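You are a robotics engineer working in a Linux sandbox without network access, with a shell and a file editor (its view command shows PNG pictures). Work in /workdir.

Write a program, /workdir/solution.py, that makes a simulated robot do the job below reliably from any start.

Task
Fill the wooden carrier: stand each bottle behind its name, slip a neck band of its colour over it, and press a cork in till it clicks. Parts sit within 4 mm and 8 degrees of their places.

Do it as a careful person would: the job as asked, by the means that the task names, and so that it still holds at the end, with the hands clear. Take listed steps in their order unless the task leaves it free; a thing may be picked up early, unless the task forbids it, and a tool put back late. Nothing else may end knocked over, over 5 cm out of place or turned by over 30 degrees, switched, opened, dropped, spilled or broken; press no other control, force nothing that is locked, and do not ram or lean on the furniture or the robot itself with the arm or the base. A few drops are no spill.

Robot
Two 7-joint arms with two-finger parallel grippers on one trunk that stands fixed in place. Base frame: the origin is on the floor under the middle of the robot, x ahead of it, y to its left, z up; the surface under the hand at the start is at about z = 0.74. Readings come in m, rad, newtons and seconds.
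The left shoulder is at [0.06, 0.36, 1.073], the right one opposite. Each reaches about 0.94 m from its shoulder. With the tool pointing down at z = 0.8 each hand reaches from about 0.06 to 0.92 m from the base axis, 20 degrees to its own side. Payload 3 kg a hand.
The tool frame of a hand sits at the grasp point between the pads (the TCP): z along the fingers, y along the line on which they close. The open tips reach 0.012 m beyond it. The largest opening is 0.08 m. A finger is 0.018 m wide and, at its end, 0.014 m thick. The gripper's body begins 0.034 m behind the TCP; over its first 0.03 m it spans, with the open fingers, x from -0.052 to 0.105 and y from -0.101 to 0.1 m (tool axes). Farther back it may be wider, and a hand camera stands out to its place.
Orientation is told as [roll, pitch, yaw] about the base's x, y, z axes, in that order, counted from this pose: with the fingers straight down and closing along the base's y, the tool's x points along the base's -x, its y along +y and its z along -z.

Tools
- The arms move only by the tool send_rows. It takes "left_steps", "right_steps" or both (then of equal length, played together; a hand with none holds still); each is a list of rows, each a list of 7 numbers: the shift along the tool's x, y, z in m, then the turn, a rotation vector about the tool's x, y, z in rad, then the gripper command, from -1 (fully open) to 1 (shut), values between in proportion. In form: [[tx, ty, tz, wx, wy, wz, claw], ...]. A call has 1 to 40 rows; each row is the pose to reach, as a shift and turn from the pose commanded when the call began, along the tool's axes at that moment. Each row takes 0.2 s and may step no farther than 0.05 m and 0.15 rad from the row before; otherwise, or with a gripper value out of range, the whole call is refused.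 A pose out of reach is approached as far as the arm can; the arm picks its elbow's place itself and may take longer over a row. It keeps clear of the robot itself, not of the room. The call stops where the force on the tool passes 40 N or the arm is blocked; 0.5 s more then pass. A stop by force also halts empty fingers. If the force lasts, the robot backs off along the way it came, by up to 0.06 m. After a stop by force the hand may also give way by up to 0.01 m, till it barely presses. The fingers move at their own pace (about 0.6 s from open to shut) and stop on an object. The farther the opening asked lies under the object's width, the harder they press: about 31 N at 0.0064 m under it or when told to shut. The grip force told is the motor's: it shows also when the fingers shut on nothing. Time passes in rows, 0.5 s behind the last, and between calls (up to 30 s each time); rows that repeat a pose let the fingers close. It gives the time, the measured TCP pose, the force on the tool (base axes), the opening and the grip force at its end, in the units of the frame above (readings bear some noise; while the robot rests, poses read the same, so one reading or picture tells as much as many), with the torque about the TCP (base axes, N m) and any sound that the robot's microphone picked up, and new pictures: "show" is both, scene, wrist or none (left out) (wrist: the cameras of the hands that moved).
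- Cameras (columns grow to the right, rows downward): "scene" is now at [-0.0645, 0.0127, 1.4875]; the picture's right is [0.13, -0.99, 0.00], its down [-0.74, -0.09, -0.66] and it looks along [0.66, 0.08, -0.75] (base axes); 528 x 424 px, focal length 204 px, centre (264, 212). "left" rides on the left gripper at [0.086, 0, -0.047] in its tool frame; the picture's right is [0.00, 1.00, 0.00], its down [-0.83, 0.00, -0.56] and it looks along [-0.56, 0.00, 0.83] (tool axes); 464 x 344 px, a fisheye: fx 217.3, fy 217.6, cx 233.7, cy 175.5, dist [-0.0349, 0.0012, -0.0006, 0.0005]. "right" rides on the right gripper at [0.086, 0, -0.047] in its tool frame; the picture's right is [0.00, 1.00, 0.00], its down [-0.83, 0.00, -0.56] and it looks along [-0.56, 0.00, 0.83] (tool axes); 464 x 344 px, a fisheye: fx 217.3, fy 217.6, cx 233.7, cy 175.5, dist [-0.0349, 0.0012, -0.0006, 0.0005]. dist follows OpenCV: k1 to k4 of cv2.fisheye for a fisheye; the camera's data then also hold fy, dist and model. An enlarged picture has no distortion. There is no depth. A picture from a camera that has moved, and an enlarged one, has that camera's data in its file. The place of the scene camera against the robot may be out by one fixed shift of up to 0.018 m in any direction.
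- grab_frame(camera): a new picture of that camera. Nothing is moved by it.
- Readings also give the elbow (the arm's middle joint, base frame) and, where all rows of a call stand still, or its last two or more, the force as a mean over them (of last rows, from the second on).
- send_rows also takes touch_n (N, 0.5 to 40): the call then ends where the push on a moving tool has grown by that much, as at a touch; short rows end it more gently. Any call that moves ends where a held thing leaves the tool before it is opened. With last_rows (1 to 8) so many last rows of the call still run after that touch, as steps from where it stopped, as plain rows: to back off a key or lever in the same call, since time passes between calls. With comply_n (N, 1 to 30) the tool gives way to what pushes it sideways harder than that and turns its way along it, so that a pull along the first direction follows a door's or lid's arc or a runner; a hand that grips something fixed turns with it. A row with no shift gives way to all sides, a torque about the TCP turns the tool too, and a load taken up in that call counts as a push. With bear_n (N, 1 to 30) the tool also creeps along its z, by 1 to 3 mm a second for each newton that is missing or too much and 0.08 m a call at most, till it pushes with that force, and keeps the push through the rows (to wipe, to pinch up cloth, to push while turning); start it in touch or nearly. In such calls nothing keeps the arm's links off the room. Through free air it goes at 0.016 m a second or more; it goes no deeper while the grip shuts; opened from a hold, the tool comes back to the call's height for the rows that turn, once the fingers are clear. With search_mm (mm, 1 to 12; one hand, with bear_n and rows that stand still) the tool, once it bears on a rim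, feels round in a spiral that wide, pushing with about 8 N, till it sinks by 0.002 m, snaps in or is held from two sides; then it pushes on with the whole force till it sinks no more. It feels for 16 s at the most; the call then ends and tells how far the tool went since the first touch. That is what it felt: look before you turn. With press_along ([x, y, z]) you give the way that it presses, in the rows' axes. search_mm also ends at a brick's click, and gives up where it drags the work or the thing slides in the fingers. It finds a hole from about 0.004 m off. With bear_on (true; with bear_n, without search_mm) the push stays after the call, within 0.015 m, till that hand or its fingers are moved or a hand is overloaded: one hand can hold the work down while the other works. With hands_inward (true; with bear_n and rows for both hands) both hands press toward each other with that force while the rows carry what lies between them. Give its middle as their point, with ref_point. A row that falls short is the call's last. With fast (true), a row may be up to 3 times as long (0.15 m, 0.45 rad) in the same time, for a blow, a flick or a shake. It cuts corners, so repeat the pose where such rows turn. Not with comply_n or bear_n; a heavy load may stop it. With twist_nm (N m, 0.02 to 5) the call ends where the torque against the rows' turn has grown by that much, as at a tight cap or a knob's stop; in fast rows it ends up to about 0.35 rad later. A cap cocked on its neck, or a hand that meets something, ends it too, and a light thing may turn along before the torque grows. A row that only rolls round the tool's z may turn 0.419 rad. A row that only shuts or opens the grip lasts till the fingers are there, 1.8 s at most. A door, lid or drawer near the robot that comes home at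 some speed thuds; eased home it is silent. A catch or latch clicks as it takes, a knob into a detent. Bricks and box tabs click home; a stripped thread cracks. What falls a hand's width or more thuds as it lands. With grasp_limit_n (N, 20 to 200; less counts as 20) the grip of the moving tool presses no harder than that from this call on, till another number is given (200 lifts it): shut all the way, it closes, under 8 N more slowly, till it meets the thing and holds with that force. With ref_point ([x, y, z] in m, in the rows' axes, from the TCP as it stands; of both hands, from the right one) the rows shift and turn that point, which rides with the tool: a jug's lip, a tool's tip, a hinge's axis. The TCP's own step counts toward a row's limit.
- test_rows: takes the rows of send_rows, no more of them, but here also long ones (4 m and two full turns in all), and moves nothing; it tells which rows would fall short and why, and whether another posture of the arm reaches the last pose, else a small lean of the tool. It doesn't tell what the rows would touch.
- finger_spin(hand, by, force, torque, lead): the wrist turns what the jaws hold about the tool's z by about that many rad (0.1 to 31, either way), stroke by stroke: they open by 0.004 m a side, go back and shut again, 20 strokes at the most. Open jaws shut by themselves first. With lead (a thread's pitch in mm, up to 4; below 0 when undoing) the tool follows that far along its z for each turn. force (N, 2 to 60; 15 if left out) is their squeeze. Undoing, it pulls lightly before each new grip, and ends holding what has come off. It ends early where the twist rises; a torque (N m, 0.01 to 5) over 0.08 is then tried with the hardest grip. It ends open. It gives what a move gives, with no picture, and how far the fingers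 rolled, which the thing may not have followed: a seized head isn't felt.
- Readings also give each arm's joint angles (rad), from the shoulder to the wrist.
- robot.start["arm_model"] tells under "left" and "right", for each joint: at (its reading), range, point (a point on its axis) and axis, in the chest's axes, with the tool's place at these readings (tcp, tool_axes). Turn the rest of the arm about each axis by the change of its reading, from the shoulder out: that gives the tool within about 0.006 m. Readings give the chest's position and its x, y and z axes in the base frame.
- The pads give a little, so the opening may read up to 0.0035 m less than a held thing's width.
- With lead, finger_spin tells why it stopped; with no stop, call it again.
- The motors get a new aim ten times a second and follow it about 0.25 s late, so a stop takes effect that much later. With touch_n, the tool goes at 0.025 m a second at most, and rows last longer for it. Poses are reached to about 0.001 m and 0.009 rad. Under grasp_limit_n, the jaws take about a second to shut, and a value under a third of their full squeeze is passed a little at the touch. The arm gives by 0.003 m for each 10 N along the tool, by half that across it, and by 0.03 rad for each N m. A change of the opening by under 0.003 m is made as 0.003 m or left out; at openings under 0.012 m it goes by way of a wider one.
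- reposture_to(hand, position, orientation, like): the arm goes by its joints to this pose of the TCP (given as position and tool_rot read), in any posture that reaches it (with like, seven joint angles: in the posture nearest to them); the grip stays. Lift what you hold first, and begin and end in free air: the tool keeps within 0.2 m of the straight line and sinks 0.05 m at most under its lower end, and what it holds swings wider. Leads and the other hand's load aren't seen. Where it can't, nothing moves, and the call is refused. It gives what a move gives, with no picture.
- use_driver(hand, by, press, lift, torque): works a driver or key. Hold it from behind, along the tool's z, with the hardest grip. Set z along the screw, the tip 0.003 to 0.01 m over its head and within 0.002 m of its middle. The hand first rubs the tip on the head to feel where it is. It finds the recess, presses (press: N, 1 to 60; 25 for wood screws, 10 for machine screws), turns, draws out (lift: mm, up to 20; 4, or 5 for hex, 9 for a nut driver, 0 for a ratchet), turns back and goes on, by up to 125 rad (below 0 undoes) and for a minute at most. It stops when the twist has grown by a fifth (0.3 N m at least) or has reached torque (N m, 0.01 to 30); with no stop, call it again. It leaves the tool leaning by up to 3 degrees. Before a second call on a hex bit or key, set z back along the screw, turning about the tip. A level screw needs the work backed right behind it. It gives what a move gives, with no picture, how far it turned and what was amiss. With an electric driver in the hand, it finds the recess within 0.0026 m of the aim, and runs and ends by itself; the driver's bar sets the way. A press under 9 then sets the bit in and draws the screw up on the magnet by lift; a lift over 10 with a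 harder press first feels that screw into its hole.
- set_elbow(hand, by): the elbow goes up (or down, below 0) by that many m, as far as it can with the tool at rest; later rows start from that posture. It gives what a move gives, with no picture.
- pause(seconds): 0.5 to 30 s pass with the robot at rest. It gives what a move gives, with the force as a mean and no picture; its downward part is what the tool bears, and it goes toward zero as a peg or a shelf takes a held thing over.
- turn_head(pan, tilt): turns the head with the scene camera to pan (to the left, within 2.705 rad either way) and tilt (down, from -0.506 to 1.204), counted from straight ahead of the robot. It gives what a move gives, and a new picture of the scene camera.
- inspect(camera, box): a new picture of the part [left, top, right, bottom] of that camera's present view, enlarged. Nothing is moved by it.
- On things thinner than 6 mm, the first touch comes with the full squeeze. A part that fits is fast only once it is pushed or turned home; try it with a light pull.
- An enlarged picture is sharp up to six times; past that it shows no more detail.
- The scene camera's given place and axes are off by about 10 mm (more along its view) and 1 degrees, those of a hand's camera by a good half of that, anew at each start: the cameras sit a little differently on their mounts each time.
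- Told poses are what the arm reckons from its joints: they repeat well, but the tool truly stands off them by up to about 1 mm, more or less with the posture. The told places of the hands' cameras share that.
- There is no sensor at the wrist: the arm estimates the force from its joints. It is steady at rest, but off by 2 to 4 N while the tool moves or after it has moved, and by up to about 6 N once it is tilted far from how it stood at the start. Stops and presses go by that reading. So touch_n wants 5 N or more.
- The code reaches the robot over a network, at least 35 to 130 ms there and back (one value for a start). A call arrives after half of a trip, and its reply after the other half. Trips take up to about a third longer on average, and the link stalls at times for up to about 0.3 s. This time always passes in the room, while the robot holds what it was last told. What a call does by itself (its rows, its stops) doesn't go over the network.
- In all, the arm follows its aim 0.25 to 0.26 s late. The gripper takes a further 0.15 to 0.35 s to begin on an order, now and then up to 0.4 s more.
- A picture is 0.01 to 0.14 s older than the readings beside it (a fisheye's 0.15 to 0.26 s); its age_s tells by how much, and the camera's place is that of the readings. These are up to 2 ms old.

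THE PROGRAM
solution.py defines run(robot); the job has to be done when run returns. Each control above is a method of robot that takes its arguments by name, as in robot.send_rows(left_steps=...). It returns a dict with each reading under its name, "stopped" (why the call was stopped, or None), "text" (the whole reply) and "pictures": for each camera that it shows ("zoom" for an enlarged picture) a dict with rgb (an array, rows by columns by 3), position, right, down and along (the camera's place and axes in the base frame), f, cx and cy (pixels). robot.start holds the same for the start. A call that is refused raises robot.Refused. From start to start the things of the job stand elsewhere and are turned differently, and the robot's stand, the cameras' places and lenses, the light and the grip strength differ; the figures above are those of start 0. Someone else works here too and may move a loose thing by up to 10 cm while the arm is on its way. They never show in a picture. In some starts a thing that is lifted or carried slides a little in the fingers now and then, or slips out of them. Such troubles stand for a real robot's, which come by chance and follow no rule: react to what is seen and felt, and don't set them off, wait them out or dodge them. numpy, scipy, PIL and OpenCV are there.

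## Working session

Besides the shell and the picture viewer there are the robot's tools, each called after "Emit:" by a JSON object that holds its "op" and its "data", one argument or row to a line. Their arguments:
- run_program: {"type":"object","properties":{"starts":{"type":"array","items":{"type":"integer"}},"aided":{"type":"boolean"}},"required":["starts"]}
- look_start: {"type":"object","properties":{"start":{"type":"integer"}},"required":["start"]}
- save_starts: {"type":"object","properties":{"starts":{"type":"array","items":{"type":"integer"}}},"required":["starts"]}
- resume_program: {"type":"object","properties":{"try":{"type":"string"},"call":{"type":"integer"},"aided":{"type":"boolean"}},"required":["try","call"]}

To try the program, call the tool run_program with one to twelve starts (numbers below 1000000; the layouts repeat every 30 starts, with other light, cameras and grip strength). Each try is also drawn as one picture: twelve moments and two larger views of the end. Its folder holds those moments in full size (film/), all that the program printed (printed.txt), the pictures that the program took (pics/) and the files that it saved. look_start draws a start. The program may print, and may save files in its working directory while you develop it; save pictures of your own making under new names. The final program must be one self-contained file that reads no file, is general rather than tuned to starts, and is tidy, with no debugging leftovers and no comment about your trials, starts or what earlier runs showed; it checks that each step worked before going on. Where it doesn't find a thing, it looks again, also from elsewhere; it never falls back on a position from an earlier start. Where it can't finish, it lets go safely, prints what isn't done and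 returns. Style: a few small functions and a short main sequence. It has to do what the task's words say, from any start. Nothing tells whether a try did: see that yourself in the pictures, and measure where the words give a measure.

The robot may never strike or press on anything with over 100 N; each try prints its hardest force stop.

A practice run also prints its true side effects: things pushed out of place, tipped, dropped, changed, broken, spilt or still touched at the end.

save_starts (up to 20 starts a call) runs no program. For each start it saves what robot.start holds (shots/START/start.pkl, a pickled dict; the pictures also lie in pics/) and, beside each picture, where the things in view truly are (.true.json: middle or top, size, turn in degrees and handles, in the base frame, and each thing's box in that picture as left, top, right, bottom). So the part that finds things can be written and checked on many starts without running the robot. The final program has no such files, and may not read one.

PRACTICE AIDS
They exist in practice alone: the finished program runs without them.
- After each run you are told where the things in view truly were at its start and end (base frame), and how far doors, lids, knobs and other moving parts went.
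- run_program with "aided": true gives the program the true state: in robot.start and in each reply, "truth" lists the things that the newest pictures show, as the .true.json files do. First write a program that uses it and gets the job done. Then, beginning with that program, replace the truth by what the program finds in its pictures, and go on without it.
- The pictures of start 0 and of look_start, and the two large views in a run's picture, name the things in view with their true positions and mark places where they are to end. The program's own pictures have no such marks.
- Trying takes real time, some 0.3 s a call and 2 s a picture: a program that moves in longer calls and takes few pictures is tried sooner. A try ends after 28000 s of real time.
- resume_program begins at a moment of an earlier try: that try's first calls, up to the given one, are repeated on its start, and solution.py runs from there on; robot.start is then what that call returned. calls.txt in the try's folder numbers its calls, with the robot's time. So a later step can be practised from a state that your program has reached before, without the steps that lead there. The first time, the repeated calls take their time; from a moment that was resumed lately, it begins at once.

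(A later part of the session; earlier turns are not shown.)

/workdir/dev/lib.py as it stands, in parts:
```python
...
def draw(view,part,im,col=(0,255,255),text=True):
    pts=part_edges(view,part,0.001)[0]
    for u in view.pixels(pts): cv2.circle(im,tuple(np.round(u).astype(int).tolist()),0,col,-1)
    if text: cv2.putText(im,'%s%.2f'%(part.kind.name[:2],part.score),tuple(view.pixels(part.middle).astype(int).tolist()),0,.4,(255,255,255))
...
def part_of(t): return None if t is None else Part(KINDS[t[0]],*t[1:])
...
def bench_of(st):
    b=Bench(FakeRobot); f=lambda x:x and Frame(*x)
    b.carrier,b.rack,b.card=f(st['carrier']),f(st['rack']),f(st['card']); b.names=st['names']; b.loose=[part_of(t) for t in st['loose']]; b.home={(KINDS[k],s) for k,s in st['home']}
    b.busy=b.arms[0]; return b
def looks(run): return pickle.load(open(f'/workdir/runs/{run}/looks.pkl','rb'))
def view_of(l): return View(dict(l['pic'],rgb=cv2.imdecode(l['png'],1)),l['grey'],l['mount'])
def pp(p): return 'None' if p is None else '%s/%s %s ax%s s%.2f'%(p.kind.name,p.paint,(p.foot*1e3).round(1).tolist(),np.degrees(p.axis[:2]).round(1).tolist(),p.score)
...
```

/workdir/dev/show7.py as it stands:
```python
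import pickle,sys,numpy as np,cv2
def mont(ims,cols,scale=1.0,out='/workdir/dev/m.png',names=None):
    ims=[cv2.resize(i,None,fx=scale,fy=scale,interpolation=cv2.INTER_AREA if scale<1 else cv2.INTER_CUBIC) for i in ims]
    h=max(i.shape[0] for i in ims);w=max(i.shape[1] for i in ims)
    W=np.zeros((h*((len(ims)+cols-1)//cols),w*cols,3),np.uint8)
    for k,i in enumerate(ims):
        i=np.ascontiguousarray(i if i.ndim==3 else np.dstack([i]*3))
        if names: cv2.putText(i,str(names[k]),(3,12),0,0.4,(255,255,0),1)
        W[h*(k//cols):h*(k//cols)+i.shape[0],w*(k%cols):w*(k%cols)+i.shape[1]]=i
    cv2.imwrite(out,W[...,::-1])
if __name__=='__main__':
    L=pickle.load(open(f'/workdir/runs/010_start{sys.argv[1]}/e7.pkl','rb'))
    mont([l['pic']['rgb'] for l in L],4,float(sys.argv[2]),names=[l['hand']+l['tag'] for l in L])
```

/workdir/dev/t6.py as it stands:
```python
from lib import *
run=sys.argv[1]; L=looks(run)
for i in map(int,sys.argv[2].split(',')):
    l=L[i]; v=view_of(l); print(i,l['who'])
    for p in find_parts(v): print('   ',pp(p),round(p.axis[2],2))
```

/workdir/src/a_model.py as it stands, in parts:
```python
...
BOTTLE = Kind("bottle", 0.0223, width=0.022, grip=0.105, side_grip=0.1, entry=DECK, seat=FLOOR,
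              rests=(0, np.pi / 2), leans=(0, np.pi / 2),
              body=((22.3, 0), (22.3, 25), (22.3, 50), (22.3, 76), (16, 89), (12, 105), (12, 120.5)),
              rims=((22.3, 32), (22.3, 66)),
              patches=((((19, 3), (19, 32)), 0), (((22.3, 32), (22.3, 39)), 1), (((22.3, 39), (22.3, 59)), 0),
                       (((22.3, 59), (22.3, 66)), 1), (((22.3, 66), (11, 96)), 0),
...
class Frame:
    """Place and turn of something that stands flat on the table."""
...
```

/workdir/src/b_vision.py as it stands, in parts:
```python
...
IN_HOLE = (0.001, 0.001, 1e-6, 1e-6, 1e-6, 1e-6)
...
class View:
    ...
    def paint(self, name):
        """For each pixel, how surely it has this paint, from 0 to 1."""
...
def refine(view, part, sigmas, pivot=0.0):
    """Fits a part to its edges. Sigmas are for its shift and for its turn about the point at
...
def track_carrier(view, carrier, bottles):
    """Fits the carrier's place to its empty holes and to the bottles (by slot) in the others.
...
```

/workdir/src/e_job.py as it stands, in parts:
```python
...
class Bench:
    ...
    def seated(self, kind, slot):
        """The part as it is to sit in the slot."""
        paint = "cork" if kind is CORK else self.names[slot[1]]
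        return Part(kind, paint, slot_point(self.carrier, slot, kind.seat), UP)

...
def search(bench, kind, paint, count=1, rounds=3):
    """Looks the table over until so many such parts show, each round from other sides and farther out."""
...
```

View /workdir/dev/m.png

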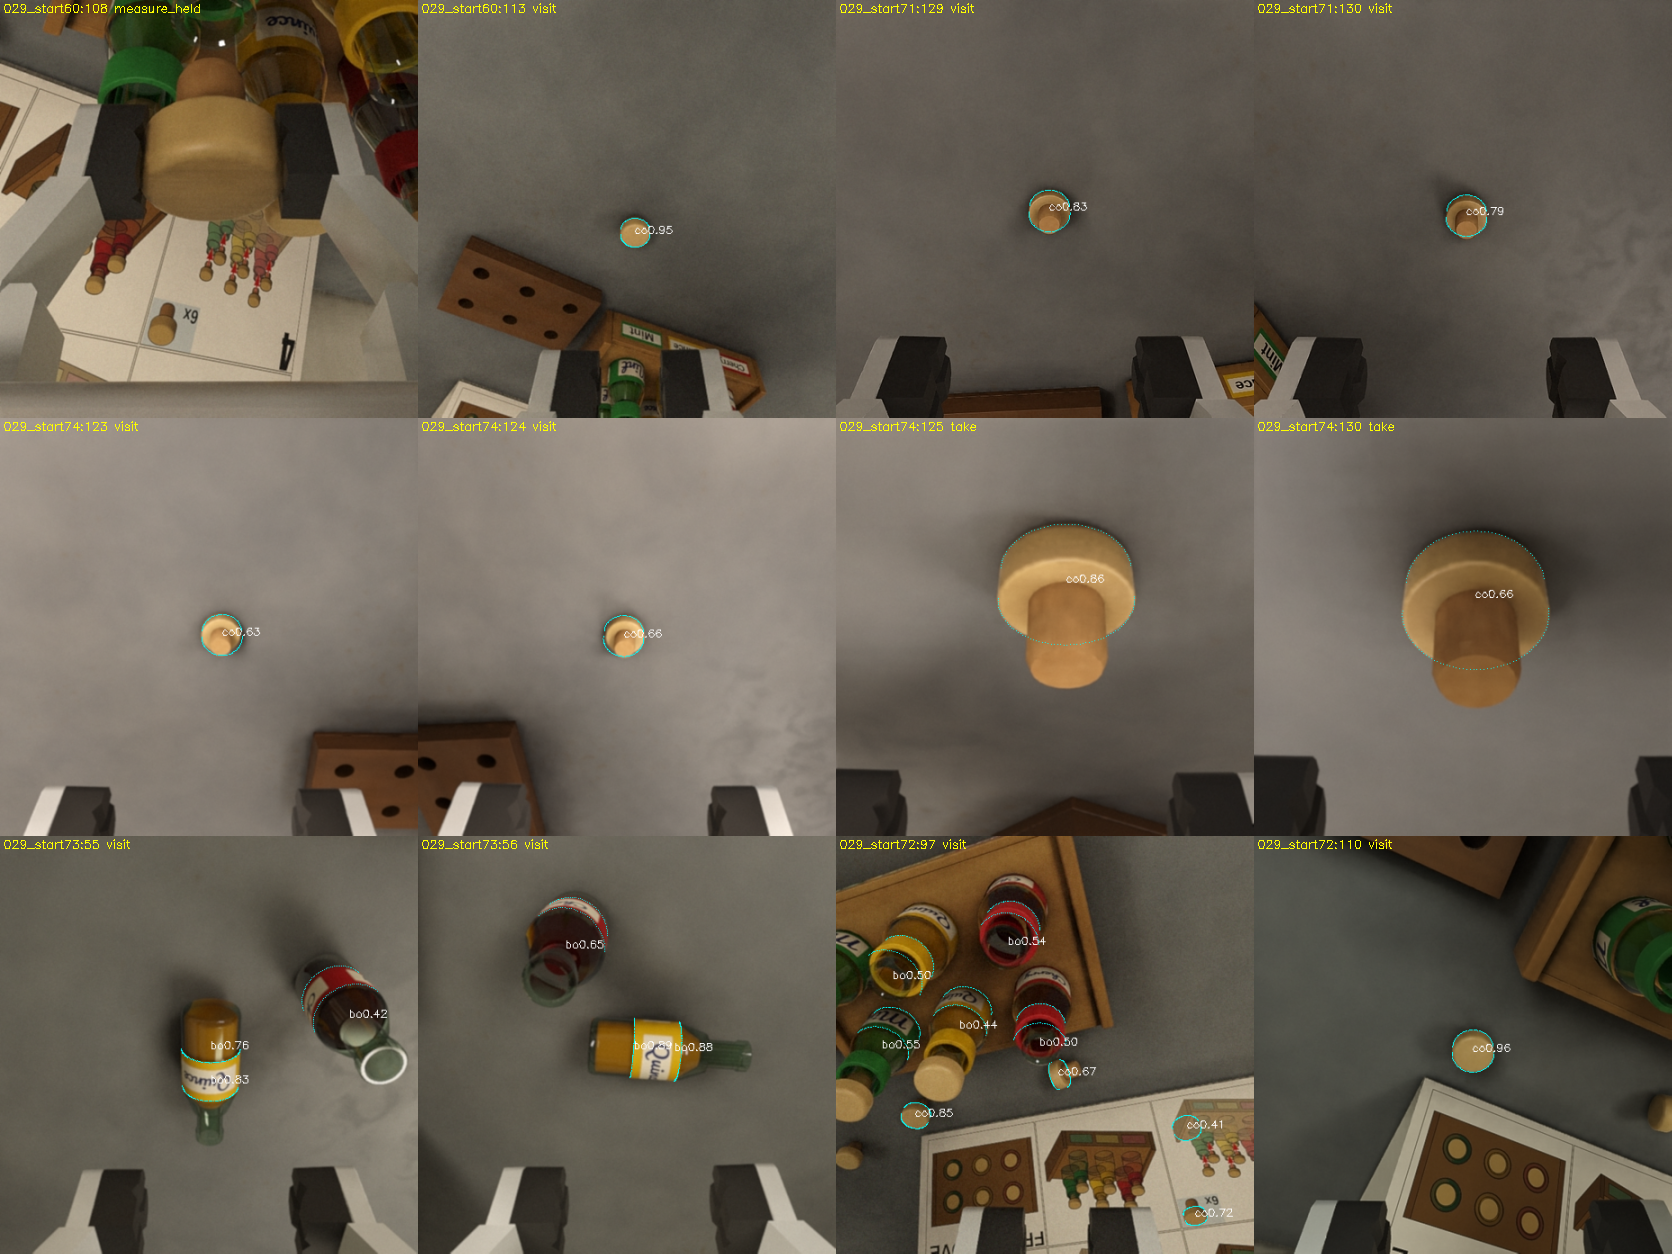

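```bash
cd /workdir; n=$(grep -n "look 129 " runs/029_start71/log.txt | cut -d: -f1); tail -n +$n runs/029_start71/log.txt | head -48 | sed 's/ q \[[^]]*\]//' | cut -c1-190; echo; n=$(grep -n "look 55 " runs/029_start73/log.txt | cut -d: -f1); tail -n +$n runs/029_start73/log.txt | grep -v "visit [0-9]\|search\|set_fingers\|rise\|park\|BRING" | head -50 | sed 's/ q \[[^]]*\]//' | cut -c1-150
```

```text
 711.2  #365 look 129 ['visit', 'confirm']
 716.0  #366 r visit 19 [431.1, -90.1, 952.1] tw42 tl-4 F [0.2, -0.6, 2.1] w 0.0456 
 716.0  #367 look 130 ['visit', 'confirm']
 716.0 plan (-0.5, 0) cost 18.50 right cork/cork foot[444.3, -23.0, 768.0] ax[0.0, 0.0, -1.0] s0.83 tw-49 tl33 False
 726.7  #368 r take 28 [443.7, -24.1, 797.6] tw-49 tl33 F [4.8, 0.7, 3.0] w 0.0456 
 726.7  #369 look 131 ['take', 'bring']
 726.7 seen cork/cork foot[444.9, -23.3, 768.0] ax[-0.0, 0.0, -1.0] s0.63 d [0.6, -0.4, -0.0]
 729.4  #370 r take 10 [444.8, -22.3, 757.6] tw-49 tl33 F [4.3, -0.4, 1.4] w 0.0456 
 731.1  #371 r set_fingers 1 [444.8, -22.3, 757.7] tw-49 tl33 F [4.3, -0.4, 1.3] w 0.0279 
 731.1 rest cost 15.4 cork/cork foot[-5.9, -0.0, -8.6] ax[31.4, 0.1, 0.8] s0.63 cork/cork foot[456.1, -4.0, 759.8] ax[-40.0, -39.7, -0.2] s0.63
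 739.7  #372 r carry 34 [449.2, -11.9, 798.1] tw3 tl-47 F [0.3, 1.4, 1.8] w 0.0282 
 739.7  #373 look 132 ['measure_held', 'set_down']
 739.7 refine measure_held cork/cork foot[-6.1, -0.3, -8.6] ax[31.4, 0.1, 0.8] s0.96 d [-0.2, -0.3, -0.0]
 743.1  #374 r set_down 12 [449.2, -11.4, 755.3] tw3 tl-47 F [-1.4, 0.1, 3.2] w 0.0282 TOUCH
 744.3  #375 r set_fingers 1 [449.1, -11.0, 755.4] tw3 tl-47 F [-0.8, 0.3, 3.9] w 0.0452 
 745.9  #376 r rise 5 [448.6, -10.8, 794.7] tw3 tl-47 F [-1.0, 3.2, 2.4] w 0.0452 
 745.9 === BRING cork (-0.5, 0)
 745.9 plan (-0.5, 0) cost 11.03 right cork/cork foot[456.4, -4.1, 759.6] ax[-40.0, -39.7, -0.2] s0.60 tw3 tl-0 False
 752.8  #377 r visit 16 [393.6, -67.9, 963.2] tw4 tl-5 F [1.4, -0.3, 1.1] w 0.0452 
 752.8  #378 look 133 ['visit', 'confirm']
 757.6  #379 r visit 19 [484.1, -70.0, 962.8] tw96 tl-5 F [1.9, 1.8, 0.6] w 0.0452 
 757.6  #380 look 134 ['visit', 'confirm']
 757.6 plan (-0.5, 0) cost 6.62 right cork/cork foot[464.9, 1.6, 746.7] ax[-33.6, -40.1, 0.4] s0.93 tw9 tl18 False
 764.1  #381 r take 24 [452.0, -14.1, 796.0] tw9 tl18 F [3.3, 0.8, -0.6] w 0.0452 
 764.1  #382 look 135 ['take', 'bring']
 764.1 seen cork/cork foot[465.2, 1.8, 746.7] ax[-33.6, -40.1, 0.4] s0.95 d [0.3, 0.3, -0.0]
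 766.9  #383 r take 10 [452.5, -13.8, 757.1] tw9 tl18 F [2.0, -0.5, -0.7] w 0.0452 
 768.1  #384 r set_fingers 1 [452.5, -13.8, 757.2] tw9 tl18 F [2.0, -0.5, -0.9] w 0.0282 
 768.1 rest cost 5.1 cork/cork foot[-15.9, 0.0, 16.1] ax[42.5, -0.1, -0.7] s0.95 cork/cork foot[450.0, -10.0, 740.0] ax[0.0, 0.0, 1.0] s0.95
 773.5  #385 r carry 24 [451.0, -8.9, 802.5] tw3 tl-48 F [-0.4, 0.1, 1.4] w 0.0282 
 773.5  #386 look 136 ['measure_held', 'set_down']
 773.5 refine measure_held cork/cork foot[-15.7, -0.5, 16.3] ax[42.5, -0.1, -0.7] s0.88 d [0.3, -0.5, 0.2]
 776.7  #387 r set_down 11 [450.8, -9.6, 761.8] tw3 tl-48 F [1.3, 0.3, 3.3] w 0.0282 TOUCH
 777.9  #388 r set_fingers 1 [450.8, -9.6, 761.8] tw3 tl-48 F [1.2, 0.5, 2.6] w 0.0452 
 779.5  #389 r rise 5 [450.3, -9.1, 801.5] tw3 tl-48 F [-0.3, 1.4, 2.0] w 0.0452 
 779.5 === BRING cork (-0.5, 0)
 779.5 plan (-0.5, 0) cost 0.36 right cork/cork foot[450.1, -10.6, 740.1] ax[0.0, 0.0, 1.0] s0.60 tw3 tl6 True
 783.5  #390 r visit 16 [404.2, -57.8, 970.8] tw4 tl-5 F [1.6, -0.6, 1.4] w 0.0452 
 783.5  #391 look 137 ['visit', 'confirm']
 783.5 plan (-0.5, 0) cost 0.36 right cork/cork foot[449.7, -10.8, 740.0] ax[0.0, -0.0, 1.0] s0.91 tw3 tl6 True
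 787.0  #392 r take 12 [449.0, -11.1, 803.8] tw3 tl6 F [0.8, 0.7, 0.8] w 0.0452 
 787.0  #393 look 138 ['take', 'bring']
 787.0 seen cork/cork foot[449.8, -10.9, 740.0] ax[0.0, 0.0, 1.0] s0.97 d [0.1, -0.1, -0.0]
 789.8  #394 r take 10 [450.7, -11.1, 763.9] tw3 tl6 F [2.6, 0.7, 1.4] w 0.0452 
 791.2  #395 r set_fingers 1 [450.6, -11.1, 763.9] tw3 tl6 F [2.3, 0.7, 1.4] w 0.0282 
 795.4  #396 r carry 18 [675.0, 146.9, 912.3] tw5 tl6 F [1.9, 1.0, -1.5] w 0.0282 
 795.4  #397 look 139 ['measure_carrier', 'line_up']
 795.4 track [0.2, 0.0, 2.2] 0.76

 291.0  #142 look 55 ['visit', 'confirm']
 295.9  #144 look 56 ['visit', 'confirm']
 295.9 plan (-0.5, 0) cost inf None None None False
 295.9 SETBACK no hand can get at the bottle
 298.2 plan (-0.5, 0) cost inf None None None False
 298.2 SETBACK no hand can get at the bottle
 303.1 plan (-0.5, 0) cost 17.77 left bottle/yellow foot[840.0, 433.6, 762.3] ax[4.6, -57.1, -0.0] s0.73 tw96 tl-42 False
 307.5  #152 look 58 ['visit', 'confirm']
 312.5  #154 look 59 ['visit', 'confirm']
 312.5 plan (-0.5, 0) cost inf None None None False
 312.5 SETBACK no hand can get at the bottle
 314.8 plan (-0.5, 0) cost inf None None None False
 314.8 SETBACK no hand can get at the bottle
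 319.6 plan (-0.5, 0) cost 17.82 left bottle/yellow foot[839.9, 433.5, 762.3] ax[4.7, -57.1, -0.0] s0.73 tw96 tl-42 False
 324.0  #162 look 61 ['visit', 'confirm']
 328.9  #164 look 62 ['visit', 'confirm']
 328.9 plan (-0.5, 0) cost inf None None None False
 328.9 SETBACK no hand can get at the bottle
 331.0 plan (-0.5, 0) cost inf None None None False
 331.0 SETBACK no hand can get at the bottle
 336.0 plan (-0.5, 0) cost 17.78 left bottle/yellow foot[840.4, 433.6, 762.3] ax[4.6, -57.1, -0.0] s0.73 tw96 tl-42 False
 340.3  #172 look 64 ['visit', 'confirm']
 345.2  #174 look 65 ['visit', 'confirm']
 345.2 plan (-0.5, 0) cost inf None None None False
 345.2 SETBACK no hand can get at the bottle
 347.5 plan (-0.5, 0) cost inf None None None False
 347.5 SETBACK no hand can get at the bottle
 352.4 plan (-0.5, 0) cost 17.70 left bottle/yellow foot[840.1, 433.4, 762.3] ax[4.4, -57.1, -0.0] s0.73 tw96 tl-42 False
 356.8  #182 look 67 ['visit', 'confirm']
 361.7  #184 look 68 ['visit', 'confirm']
 361.7 plan (-0.5, 0) cost inf None None None False
 361.7 SETBACK no hand can get at the bottle
 363.9 plan (-0.5, 0) cost inf None None None False
 363.9 SETBACK no hand can get at the bottle
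 368.8 plan (-0.5, 0) cost 17.71 left bottle/yellow foot[840.4, 433.7, 762.3] ax[4.5, -57.1, -0.0] s0.72 tw96 tl-42 False
 373.1  #192 look 70 ['visit', 'confirm']
 377.9  #194 look 71 ['visit', 'confirm']
 377.9 plan (-0.5, 0) cost inf None None None False
 377.9 SETBACK no hand can get at the bottle
 379.9 plan (-0.5, 1) cost 0.03 left bottle/red foot[766.3, 315.4, 740.0] ax[0.0, -0.0, 1.0] s0.70 tw4 tl-0 True
 382.5  #198 look 72 ['visit', 'confirm']
 382.5 plan (-0.5, 1) cost 0.03 left bottle/red foot[766.3, 315.5, 740.0] ax[0.0, -0.0, 1.0] s0.73 tw4 tl-0 True
 385.9  #199 l take 11 [766.6, 315.2, 885.5] tw4 tl0 F [-0.8, -0.7, -0.3] w 0.0378 
 385.9  #200 look 73 ['take', 'bring']
 385.9 seen bottle/red foot[766.0, 315.5, 740.0] ax[0.0, -0.0, 1.0] s0.78 d [-0.3, -0.0, 0.0]
 388.8  #201 l take 11 [766.2, 315.0, 844.8] tw4 tl0 F [1.0, -0.6, 1.1] w 0.0378 
 394.3  #203 l carry 19 [721.1, 120.5, 910.1] tw-2 tl1 F [-1.1, -1.1, -0.8] w 0.0218 
 394.3  #204 look 74 ['measure_carrier', 'line_up']
 394.3 track [0.2, 0.1, 1.5] 0.74
 394.3  #205 look 75 ['measure_held', 'line_up']
```

```bash
cd /workdir; grep "plan None\|SETBACK\|DROP\|^ *[0-9.]*    cork" runs/029_start71/log.txt | head -42 | cut -c1-125; tail -30 runs/029_start71/log.txt | grep plan | cut -c1-125; cd dev; python3 - <<'E'
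from lib import *
L=looks('029_start71'); print([pp(part_of(t)) for t in L[-1]['state']['loose']], L[-1]['state']['card'])
for i,l in enumerate(L):
    if i>150 and l['state']['loose']: print(i,[pp(part_of(t)) for t in l['state']['loose']]); break
L=looks('029_start73')
for i in (56,57): print(i,[pp(part_of(t)) for t in L[i]['state']['loose'] if t[0]=='bottle'])
E
python3 t6.py 029_start73 55,56
```

```text
  77.5    cork/cork foot[560.2, -164.5, 740.0] ax[0.0, 0.0, 1.0] s0.97
  77.5    cork/cork foot[833.3, -26.4, 740.0] ax[0.0, -0.0, 1.0] s0.92
  77.5    cork/cork foot[734.9, -177.8, 755.0] ax[8.3, -56.7, -0.0] s0.97
  77.5    cork/cork foot[850.5, 95.0, 740.0] ax[0.0, -0.0, 1.0] s0.84
  77.5    cork/cork foot[444.4, -44.0, 740.0] ax[0.0, 0.0, 1.0] s0.78
  77.5    cork/cork foot[391.3, -66.6, 740.0] ax[-0.0, -0.0, 1.0] s0.77
  77.5 plan None cost 7.76 right cork/cork foot[833.3, -26.4, 740.0] ax[0.0, -0.0, 1.0] s0.92 tw44 tl33 False
  77.5 plan None cost 7.58 right cork/cork foot[833.3, -26.4, 740.0] ax[0.0, -0.0, 1.0] s0.92 tw-31 tl18 False
  77.5 plan None cost 9.82 right cork/cork foot[734.9, -177.8, 755.0] ax[8.3, -56.7, -0.0] s0.97 tw85 tl33 False
  77.5 plan None cost 9.82 right cork/cork foot[734.9, -177.8, 755.0] ax[8.3, -56.7, -0.0] s0.97 tw85 tl33 False
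  77.5 plan None cost 9.82 right cork/cork foot[734.9, -177.8, 755.0] ax[8.3, -56.7, -0.0] s0.97 tw85 tl33 False
  99.4 plan None cost 6.84 right cork/cork foot[739.1, -180.3, 746.7] ax[-4.0, -52.1, 0.4] s0.97 tw72 tl18 False
 123.0 plan None cost 7.80 right cork/cork foot[833.3, -26.4, 740.0] ax[0.0, -0.0, 1.0] s0.92 tw44 tl33 False
 123.0 plan None cost 7.66 right cork/cork foot[833.3, -26.4, 740.0] ax[0.0, -0.0, 1.0] s0.92 tw-31 tl18 False
 123.0 plan None cost inf None None None False
 123.0 plan None cost 10.88 left cork/cork foot[850.5, 95.0, 740.0] ax[0.0, -0.0, 1.0] s0.84 tw-139 tl-18 False
 123.0 plan None cost 10.88 left cork/cork foot[850.5, 95.0, 740.0] ax[0.0, -0.0, 1.0] s0.84 tw-139 tl-18 False
 138.8 plan None cost 10.19 left cork/cork foot[850.9, 95.3, 740.0] ax[0.0, -0.0, 1.0] s0.91 tw-139 tl-18 False
 143.0 SETBACK the cork is not where it was
 145.4 plan None cost 8.50 right cork/cork foot[833.3, -26.4, 740.0] ax[0.0, -0.0, 1.0] s0.92 tw44 tl33 False
 145.4 plan None cost 8.36 right cork/cork foot[833.3, -26.4, 740.0] ax[0.0, -0.0, 1.0] s0.92 tw-31 tl18 False
 145.4 plan None cost inf None None None False
 145.4 plan None cost 10.19 left cork/cork foot[850.9, 95.3, 740.0] ax[0.0, -0.0, 1.0] s0.91 tw-139 tl-18 False
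 145.4 plan None cost 10.19 left cork/cork foot[850.9, 95.3, 740.0] ax[0.0, -0.0, 1.0] s0.91 tw-139 tl-18 False
 156.6 SETBACK the cork is not where it was
 158.7 plan None cost 8.50 right cork/cork foot[833.2, -26.0, 740.0] ax[0.0, -0.0, 1.0] s0.93 tw44 tl33 False
 158.7 plan None cost 8.37 right cork/cork foot[833.2, -26.0, 740.0] ax[0.0, -0.0, 1.0] s0.93 tw-31 tl18 False
 158.7 plan None cost inf None None None False
 158.7 plan None cost 8.60 left cork/cork foot[812.1, 155.3, 740.0] ax[0.0, 0.0, 1.0] s0.83 tw-157 tl-12 False
 158.7 plan None cost 8.60 left cork/cork foot[812.1, 155.3, 740.0] ax[0.0, 0.0, 1.0] s0.83 tw-157 tl-12 False
 174.0 plan None cost 8.67 left cork/cork foot[811.9, 155.5, 740.0] ax[0.0, 0.0, 1.0] s0.80 tw-157 tl-12 False
 198.2 plan None cost 8.50 right cork/cork foot[833.2, -26.0, 740.0] ax[0.0, -0.0, 1.0] s0.93 tw44 tl33 False
 198.2 plan None cost 8.37 right cork/cork foot[833.2, -26.0, 740.0] ax[0.0, -0.0, 1.0] s0.93 tw-31 tl18 False
 306.4 DROP bottle [820.8, 418.8, 947.2]
 306.4 SETBACK emulated slip
 548.4 DROP cork [687.9, 56.1, 935.9]
 548.4 SETBACK emulated slip
 607.1 DROP cork [391.6, -67.0, 832.3]
 607.1 SETBACK emulated slip
 671.6 SETBACK the hand touched something on its way to the cork
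 810.5 SETBACK no hand can get at the cork
 841.7 SETBACK no hand can get at the cork
1097.2 plan (-0.5, 1) cost 10.46 left cork/cork foot[822.7, 32.4, 740.0] ax[-0.0, 0.0, 1.0] s0.66 tw-193 tl-12 False
1113.8 plan (-0.5, 1) cost inf None None None False
1115.8 plan (-0.5, 1) cost inf None None None False
1124.1 plan (-0.5, 1) cost 10.38 left cork/cork foot[823.1, 32.1, 740.0] ax[-0.0, 0.0, 1.0] s0.67 tw-193 tl-12 False
1141.7 plan (-0.5, 1) cost inf None None None False
['cork/cork [846.0, 35.2, 746.7] ax[-51.4, -9.6] s0.97'] (np.float64(0.9254330010647245), np.float64(0.20999999999999996), np.float64(0.017453292519943295))
152 ['cork/cork [846.0, 35.6, 746.7] ax[-51.4, -9.9] s0.97']
56 ['bottle/yellow [849.9, 336.4, 762.3] ax[-6.0, 57.0] s0.83', 'bottle/red [766.3, 315.4, 740.0] ax[0.0, -0.0] s0.70', 'bottle/yellow [840.3, 433.9, 762.3] ax[5.1, -57.1] s0.76']
57 ['bottle/red [766.3, 315.4, 740.0] ax[0.0, -0.0] s0.70']
55 ['visit', 'confirm', 'take']
    bottle/red [766.5, 315.2, 740.0] ax[0.0, 0.0] s0.42 1.0
    bottle/yellow [840.3, 433.9, 762.3] ax[5.1, -57.1] s0.76 -0.0
    bottle/yellow [849.9, 336.4, 762.3] ax[-6.0, 57.0] s0.83 0.0
56 ['visit', 'confirm', 'take']
    bottle/red [766.1, 315.4, 740.0] ax[0.0, 0.0] s0.65 1.0
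    bottle/yellow [840.4, 434.1, 762.3] ax[5.0, -57.1] s0.89 0.0
    bottle/yellow [848.2, 336.5, 762.3] ax[-5.4, 57.0] s0.88 0.0
```

```bash
cd /workdir; for s in 66 70; do echo == $s; grep -B7 -A3 "SETBACK stopped\|SETBACK the band does not" runs/029_start$s/log.txt | sed 's/ q \[[^]]*\]//' | cut -c1-200; done; echo; grep -A12 "DROP bottle" runs/029_start64/log.txt | head -3; grep -B12 "does not show" runs/029_start64/log.txt | sed 's/ q \[[^]]*\]//' | cut -c1-160
```

```text
== 66
 603.1  #330 r take 25 [397.2, 204.2, 796.7] tw-25 tl18 F [-0.8, -0.7, -0.7] w 0.0452 
 603.1  #331 look 123 ['take', 'bring']
 603.1 seen cork/cork foot[416.6, 215.7, 746.7] ax[-43.6, -28.9, 0.4] s0.82 d [1.9, 0.4, -0.0]
 606.0  #332 r take 11 [399.6, 204.2, 756.9] tw-26 tl18 F [-1.3, -0.5, -0.8] w 0.0452 
 607.6  #333 r set_fingers 1 [399.5, 204.2, 756.8] tw-26 tl18 F [-1.1, -0.5, -0.8] w 0.0282 
 607.6 rest cost 7.1 cork/cork foot[-16.4, 0.2, 15.9] ax[42.7, -0.4, -0.7] s0.82 cork/cork foot[400.0, 200.0, 740.0] ax[-0.0, -0.0, 1.0] s0.82
 612.1  #334 r carry 21 [400.2, 200.1, 937.0] tw-57 tl-46 F [-0.5, -0.5, -1.2] w 0.0 stopped in row 20 (right hand): the held thing left the tool; the commanded pose is now the measured one heard: thu
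 612.1 SETBACK stopped in row 20 (right hand): the held thing left the tool; the commanded pose is now the measured one
 613.1  #335 r set_fingers 1 [400.3, 200.1, 936.9] tw-57 tl-46 F [-0.3, -0.7, -0.6] w 0.016 
 613.9  #336 r rise 1 [400.5, 199.8, 956.4] tw-57 tl-46 F [-0.8, -0.3, -1.2] w 0.016 
 618.6  #337 r visit 21 [328.6, 80.8, 1024.0] tw-0 tl0 F [0.2, 0.1, -0.3] w 0.016 
== 70
 626.2 track [0.3, -0.1, -0.3] 0.56
 626.2 refine line_up bottle/red foot[721.8, 261.0, 751.0] ax[-0.0, -0.0, 1.0] s0.71 d [-0.0, -0.1, 0.0]
 626.2  #318 look 134 ['measure_held', 'line_up']
 626.2 refine measure_held band/red foot[0.7, 0.0, 15.8] ax[-0.0, 0.1, -1.0] s1.00 d [-0.2, 0.2, 0.1]
 629.2  #319 l lower 13 [720.7, 261.0, 873.3] tw-29 tl-0 F [-0.2, -2.5, 2.2] w 0.0326 TOUCH
 629.2 LOWERED band over seat 18.5 off [0.0, -0.5]
 631.2  #320 l insert 7 [721.9, 261.3, 905.4] tw-29 tl0 F [1.2, -1.3, -1.0] w 0.0326 
 631.2 SETBACK the band does not go into its place
 631.2 rest cost 5.2 band/red foot[0.7, 0.0, 15.8] ax[-0.0, 0.1, -1.0] s1.00 band/red foot[530.0, 400.0, 740.0] ax[-0.0, 0.0, 1.0] s1.00
 635.2  #321 l carry 17 [530.6, 400.0, 794.8] tw3 tl0 F [0.1, -2.0, 1.2] w 0.0326 
 635.2  #322 look 135 ['measure_held', 'set_down']
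--
 834.2 plan (-0.5, -1) cost 0.02 left cork/cork foot[455.9, 322.9, 740.0] ax[0.0, -0.0, 1.0] s0.97 tw-2 tl-0 True
 837.4  #443 l take 12 [456.0, 323.5, 804.6] tw-2 tl-0 F [1.1, -0.2, 0.3] w 0.0454 
 837.4  #444 look 175 ['take', 'bring']
 837.4 seen cork/cork foot[456.2, 322.9, 740.0] ax[0.0, -0.0, 1.0] s0.98 d [0.3, -0.0, -0.0]
 840.3  #445 l take 11 [456.3, 322.9, 763.5] tw-3 tl-0 F [-0.8, -0.7, 0.0] w 0.0454 
 841.7  #446 l set_fingers 1 [456.3, 323.1, 763.5] tw-3 tl-0 F [-0.6, -0.7, -0.3] w 0.0283 
 844.1  #447 l carry 19 [534.2, 245.3, 936.3] tw0 tl-0 F [-0.8, -1.4, -0.1] w 0.0 stopped in row 10 (left hand): the held thing left the tool; the commanded pose is now the measured one heard: thud
 844.1 SETBACK stopped in row 10 (left hand): the held thing left the tool; the commanded pose is now the measured one
 845.3  #448 l set_fingers 1 [534.3, 245.7, 936.2] tw0 tl-0 F [1.1, -2.6, -1.0] w 0.0161 
 846.1  #449 l rise 1 [534.5, 245.3, 955.5] tw0 tl-0 F [-1.1, -1.7, -0.2] w 0.0161 
 848.9  #450 l visit 11 [399.5, 277.5, 1024.7] tw0 tl-0 F [0.5, -2.8, -0.7] w 0.0161 
--
 881.3  #461 l take 18 [446.9, 276.1, 801.4] tw13 tl6 F [0.3, -2.3, -0.3] w 0.0451 
 881.3  #462 look 181 ['take', 'bring']
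 881.3 seen cork/cork foot[466.4, 276.2, 746.7] ax[-52.3, -0.9, 0.4] s0.97 d [0.3, 0.2, -0.0]
 884.0  #463 l take 10 [445.8, 276.3, 761.9] tw13 tl6 F [1.7, -1.6, 0.3] w 0.0451 
 885.7  #464 l set_fingers 1 [445.8, 276.3, 761.9] tw13 tl6 F [1.8, -1.7, 0.0] w 0.0283 
 885.7 rest cost 7.8 cork/cork foot[-18.9, -0.0, 17.2] ax[49.6, 0.1, -0.5] s0.97 cork/cork foot[450.0, 280.0, 740.0] ax[0.0, -0.0, 1.0] s0.97
 891.1  #465 l carry 26 [456.7, 278.9, 826.6] tw-4 tl-60 F [0.3, 0.3, 0.7] w 0.0283 stopped in row 24 (left hand): the force on the tool passed its limit at 40 N (the readings are from after the stop)
 891.1 SETBACK stopped in row 24 (left hand): the force on the tool passed its limit at 40 N (the readings are from after the stop); the commanded pose is now the measured one
 891.1 rest cost 7.8 cork/cork foot[-18.9, -0.0, 17.2] ax[49.6, 0.1, -0.5] s0.97 cork/cork foot[460.0, 280.0, 740.0] ax[0.0, -0.0, 1.0] s0.97
 894.0  #466 l carry 14 [467.1, 278.3, 823.6] tw4 tl-60 F [-2.4, -0.7, -0.4] w 0.0283 stopped in row 12 (left hand): the force on the tool passed its limit at 40 N (the readings are from after the sto
 894.0 SETBACK stopped in row 12 (left hand): the force on the tool passed its limit at 40 N (the readings are from after the stop); the commanded pose is now the measured one
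 894.0 rest cost 7.8 cork/cork foot[-18.9, -0.0, 17.2] ax[49.6, 0.1, -0.5] s0.97 cork/cork foot[470.0, 280.0, 740.0] ax[0.0, -0.0, 1.0] s0.97
 895.8  #467 l carry 13 [475.6, 279.9, 932.8] tw3 tl-60 F [-1.6, -1.2, -1.0] w 0.0 stopped in row 7 (left hand): the held thing left the tool; the commanded pose is now the measured one heard: thud
 895.8 SETBACK stopped in row 7 (left hand): the held thing left the tool; the commanded pose is now the measured one
 896.9  #468 l set_fingers 1 [475.5, 279.7, 933.0] tw3 tl-60 F [-2.7, -1.6, -0.5] w 0.0161 
 897.7  #469 l rise 1 [475.5, 279.8, 956.3] tw3 tl-60 F [-0.3, -1.0, -0.6] w 0.0161 
 901.5  #470 l visit 16 [339.0, 305.9, 1023.9] tw-0 tl-0 F [1.3, -2.5, -0.5] w 0.0161 

 227.2 DROP bottle [811.0, 404.5, 1016.3]
 227.2 SETBACK emulated slip
 228.4  #95 l set_fingers 1 [811.0, 404.5, 1016.3] tw-3 tl-0 F [0.9, 0.5, 0.2] w 0.0161 q [-0.3, 0.8, 0.4, 1.1, -0.3, 1.3, 0.1] 
 304.9 refine measure_held bottle/green foot[0.6, 0.7, 105.1] ax[-0.0, -0.0, -1.0] s0.95 d [0.9, 0.7, 0.1]
 306.8  #141 l line_up 4 [661.7, 82.6, 910.3] tw2 tl0 F [-0.9, 0.2, -1.3] w 0.0216 
 306.8  #142 look 53 ['measure_carrier', 'line_up']
 306.8 track [0.3, -0.1, 0.6] 0.83
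 306.8  #143 look 54 ['measure_held', 'line_up']
 306.8 refine measure_held bottle/green foot[0.5, 0.6, 105.1] ax[-0.0, 0.0, -1.0] s0.97 d [-0.1, -0.1, -0.0]
 311.1  #144 l lower 13 [660.9, 82.6, 856.4] tw2 tl0 F [-0.2, 1.0, -0.1] w 0.0216 TOUCH
 311.1 LOWERED bottle over seat 0.3 off [-0.2, -0.1]
 312.3  #145 l set_fingers 1 [661.0, 82.5, 856.4] tw2 tl-0 F [-0.6, 0.3, -0.5] w 0.0376 
 314.0  #146 l rise 5 [660.6, 83.1, 896.0] tw2 tl-0 F [1.5, -1.1, 0.5] w 0.0376 
 314.0  #147 look 55 ['insert', 'bring']
 314.0 refine shows bottle/green foot[660.4, 82.8, 751.0] ax[-0.0, -0.0, 1.0] s0.48 d [-0.7, -0.7, -0.0]
 314.0 SETBACK the bottle does not show in its place
```

```bash
cd /workdir; python3 - <<'E'
import glob,re,numpy as np,collections
S=collections.defaultdict(list)
for f in sorted(glob.glob('runs/02[2-9]*/log.txt')):
    for l in open(f):
        m=re.search(r'refine shows (\w+)/(\w+).* s([\d.]+) d',l)
        if m: S[m[1],m[2]].append((float(m[3]),f.split('/')[1]))
for k,v in S.items():
    v.sort(); print(k,len(v),np.percentile([a for a,b in v],[10,50]),v[:7])
T=[]
for f in sorted(glob.glob('runs/02[2-9]*/log.txt')):
    for l in open(f):
        m=re.search(r' track .*\] ([\d.]+)',l)
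        if m: T.append((float(m[1]),f.split('/')[1]))
T.sort(); print(len(T),T[:12],np.percentile([a for a,b in T],[1,5,50]))
S=collections.defaultdict(list)
for f in sorted(glob.glob('runs/02[2-9]*/log.txt')):
    for l in open(f):
        m=re.search(r'seen (\w+)/(\w+).*, 1.0\] s([\d.]+) d',l)
        if m: S[m[1],m[2]].append((float(m[3]),f.split('/')[1][:3]+f.split('/')[1][9:]))
for k,v in S.items():
    v.sort(); print('seen',k,len(v),np.percentile([a for a,b in v],[10,50]),v[:9])
E
grep -n "got_home\|refine shows bottle/green" runs/029_start64/log.txt | cut -c1-120
```

```text
('bottle', 'green') 76 [0.48 0.86] [(0.0, '026_start31'), (0.0, '026_start31'), (0.0, '026_start32'), (0.0, '026_start32'), (0.0, '029_start72'), (0.0, '029_start72'), (0.42, '029_start64')]
('bottle', 'yellow') 80 [0.  0.9] [(0.0, '029_start60'), (0.0, '029_start60'), (0.0, '029_start67'), (0.0, '029_start67'), (0.0, '029_start70'), (0.0, '029_start70'), (0.0, '029_start70')]
('bottle', 'red') 70 [0.869 0.905] [(0.0, '029_start69'), (0.0, '029_start69'), (0.85, '022_start46'), (0.85, '026_start49'), (0.85, '029_start64'), (0.86, '026_start47'), (0.86, '026_start47')]
('band', 'green') 69 [0.828 0.94 ] [(0.0, '026_start32'), (0.0, '026_start32'), (0.67, '029_start73'), (0.75, '025_start37'), (0.77, '029_start73'), (0.79, '029_start72'), (0.82, '029_start72')]
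('band', 'yellow') 69 [0.946 0.98 ] [(0.02, '026_start47'), (0.02, '026_start47'), (0.05, '026_start49'), (0.06, '026_start49'), (0.63, '029_start70'), (0.9, '026_start45'), (0.93, '026_start33')]
('band', 'red') 70 [0.919 0.96 ] [(0.01, '029_start70'), (0.05, '029_start70'), (0.89, '022_start79'), (0.89, '029_start64'), (0.91, '026_start45'), (0.91, '029_start69'), (0.91, '029_start74')]
('cork', 'cork') 275 [0.02 0.99] [(0.0, '026_start31'), (0.0, '026_start33'), (0.0, '029_start60'), (0.0, '029_start66'), (0.0, '029_start67'), (0.0, '029_start70'), (0.0, '029_start71')]
731 [(0.47, '029_start64'), (0.51, '025_start37'), (0.53, '022_start37'), (0.53, '024_start75'), (0.54, '022_start37'), (0.54, '022_start39'), (0.54, '026_start33'), (0.54, '026_start45'), (0.55, '022_start30'), (0.55, '029_start60'), (0.55, '029_start68'), (0.55, '029_start69')] [0.543 0.58  0.74 ]
seen ('bottle', 'green') 70 [0.86 0.88] [(0.8, '02279'), (0.84, '02230'), (0.85, '02475'), (0.85, '02632'), (0.85, '02960'), (0.85, '02964'), (0.86, '02234'), (0.86, '02434'), (0.86, '02645')]
seen ('bottle', 'yellow') 72 [0.82 0.86] [(0.62, '02279'), (0.78, '02971'), (0.79, '02971'), (0.8, '02971'), (0.81, '02263'), (0.81, '02632'), (0.81, '02967'), (0.82, '02234'), (0.82, '02262')]
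seen ('bottle', 'red') 69 [0.748 0.77 ] [(0.71, '02279'), (0.73, '02647'), (0.73, '02969'), (0.74, '02960'), (0.74, '02965'), (0.74, '02965'), (0.74, '02971'), (0.75, '02230'), (0.75, '02277')]
seen ('band', 'green') 69 [0.898 0.92 ] [(0.0, '02969'), (0.86, '02964'), (0.88, '02647'), (0.88, '02960'), (0.89, '02277'), (0.89, '02631'), (0.89, '02972'), (0.9, '02261'), (0.9, '02277')]
seen ('band', 'yellow') 67 [0.92 0.93] [(0.82, '02632'), (0.92, '02230'), (0.92, '02237'), (0.92, '02240'), (0.92, '02246'), (0.92, '02246'), (0.92, '02475'), (0.92, '02537'), (0.92, '02631')]
seen ('band', 'red') 70 [0.94 0.95] [(0.0, '02964'), (0.92, '02633'), (0.93, '02261'), (0.93, '02968'), (0.93, '02969'), (0.94, '02230'), (0.94, '02237'), (0.94, '02237'), (0.94, '02239')]
seen ('cork', 'cork') 279 [0.748 0.97 ] [(0.0, '02237'), (0.0, '02649'), (0.0, '02970'), (0.0, '02971'), (0.1, '02974'), (0.1, '02974'), (0.25, '02974'), (0.26, '02974'), (0.28, '02974')]
146: 210.4 refine shows bottle/green foot[728.3, 82.9, 751.0] ax[-0.0, -0.0, 1.0] s0.85 d [-0.5, -0.9, -0.0]
244: 314.0 refine shows bottle/green foot[660.4, 82.8, 751.0] ax[-0.0, -0.0, 1.0] s0.48 d [-0.7, -0.7, -0.0]
251: 319.1 refine shows bottle/green foot[659.8, 82.8, 751.0] ax[-0.0, -0.0, 1.0] s0.42 d [-1.3, -0.8, -0.0]
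254: 323.3 refine shows bottle/green foot[660.4, 82.4, 751.0] ax[-0.0, -0.0, 1.0] s0.48 d [-0.7, -1.2, 0.0]
352: 495.4 refine shows bottle/green foot[659.6, 81.8, 751.0] ax[-0.0, -0.0, 1.0] s0.86 d [-1.9, -0.9, -0.0]
```

```bash
cd /workdir/dev; cat > t9.py <<'E'
from lib import *
from multiprocessing import Pool
def job(run):
    rng=np.random.default_rng(0); out=[]
    for i,l in enumerate(looks(run)):
        if l['who'][0]=='measure_carrier':
            v=view_of(l); b=bench_of(l['state']); bottles={s:b.seated(k,s) for k,s in b.home if k is BOTTLE}
            for _ in range(4):
                a=rng.uniform(0,6.3); r=rng.uniform(0.01,0.1)
                c=Frame(b.carrier.x+r*np.cos(a),b.carrier.y+r*np.sin(a),b.carrier.yaw+rng.normal()*0.05)
                f,s=track_carrier(v,c,bottles)
                if np.hypot(f.x-b.carrier.x,f.y-b.carrier.y)>0.003: out.append((s,r,len(bottles)))
    return out
with Pool(2) as P: R=np.array(sum(P.map(job,['029_start64','029_start65','022_start30','022_start37']),[]))
for nm,m in (('few',R[:,2]<3),('many',R[:,2]>=3)):
    print(nm,m.sum(),np.percentile(R[m,0],[50,90,95,98,99]),[(R[m,0]>t).mean().round(3) for t in (0.3,0.35,0.4,0.45)])
L=looks('029_start64'); ims=[]
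for i in (55,56,57):
    l=L[i]; v=view_of(l); b=bench_of(l['state']); im=v.picture['rgb'].copy(); draw(v,refine(v,b.seated(BOTTLE,(-0.5,-1)),IN_HOLE),im); ims.append(im); ims.append(cv2.cvtColor((v.paint('green')*255).astype(np.uint8),cv2.COLOR_GRAY2RGB))
mont(ims,3,0.8)
E
python3 t9.py; grep -B3 "track .* 0.47" ../runs/029_start64/log.txt | cut -c1-100
```

```text
few 68 [0.0372 0.1538 0.5436 0.6822 0.7664] [np.float64(0.088), np.float64(0.088), np.float64(0.074), np.float64(0.074)]
many 277 [0.0678 0.2225 0.2624 0.3636 0.4524] [np.float64(0.047), np.float64(0.029), np.float64(0.014), np.float64(0.011)]
 508.1  #239 l set_fingers 1 [475.9, 227.3, 755.9] tw-5 tl0 F [0.1, -0.2, 1.3] w 0.0326 q [-0.1, 0.5
 512.6  #240 l carry 19 [730.7, 83.9, 904.5] tw-7 tl-0 F [-1.5, 1.1, 0.8] w 0.0326 q [-0.0, 0.8, 0.6
 512.6  #241 look 95 ['measure_carrier', 'line_up']
 512.6 track [-0.6, -1.2, -2.3] 0.47
```

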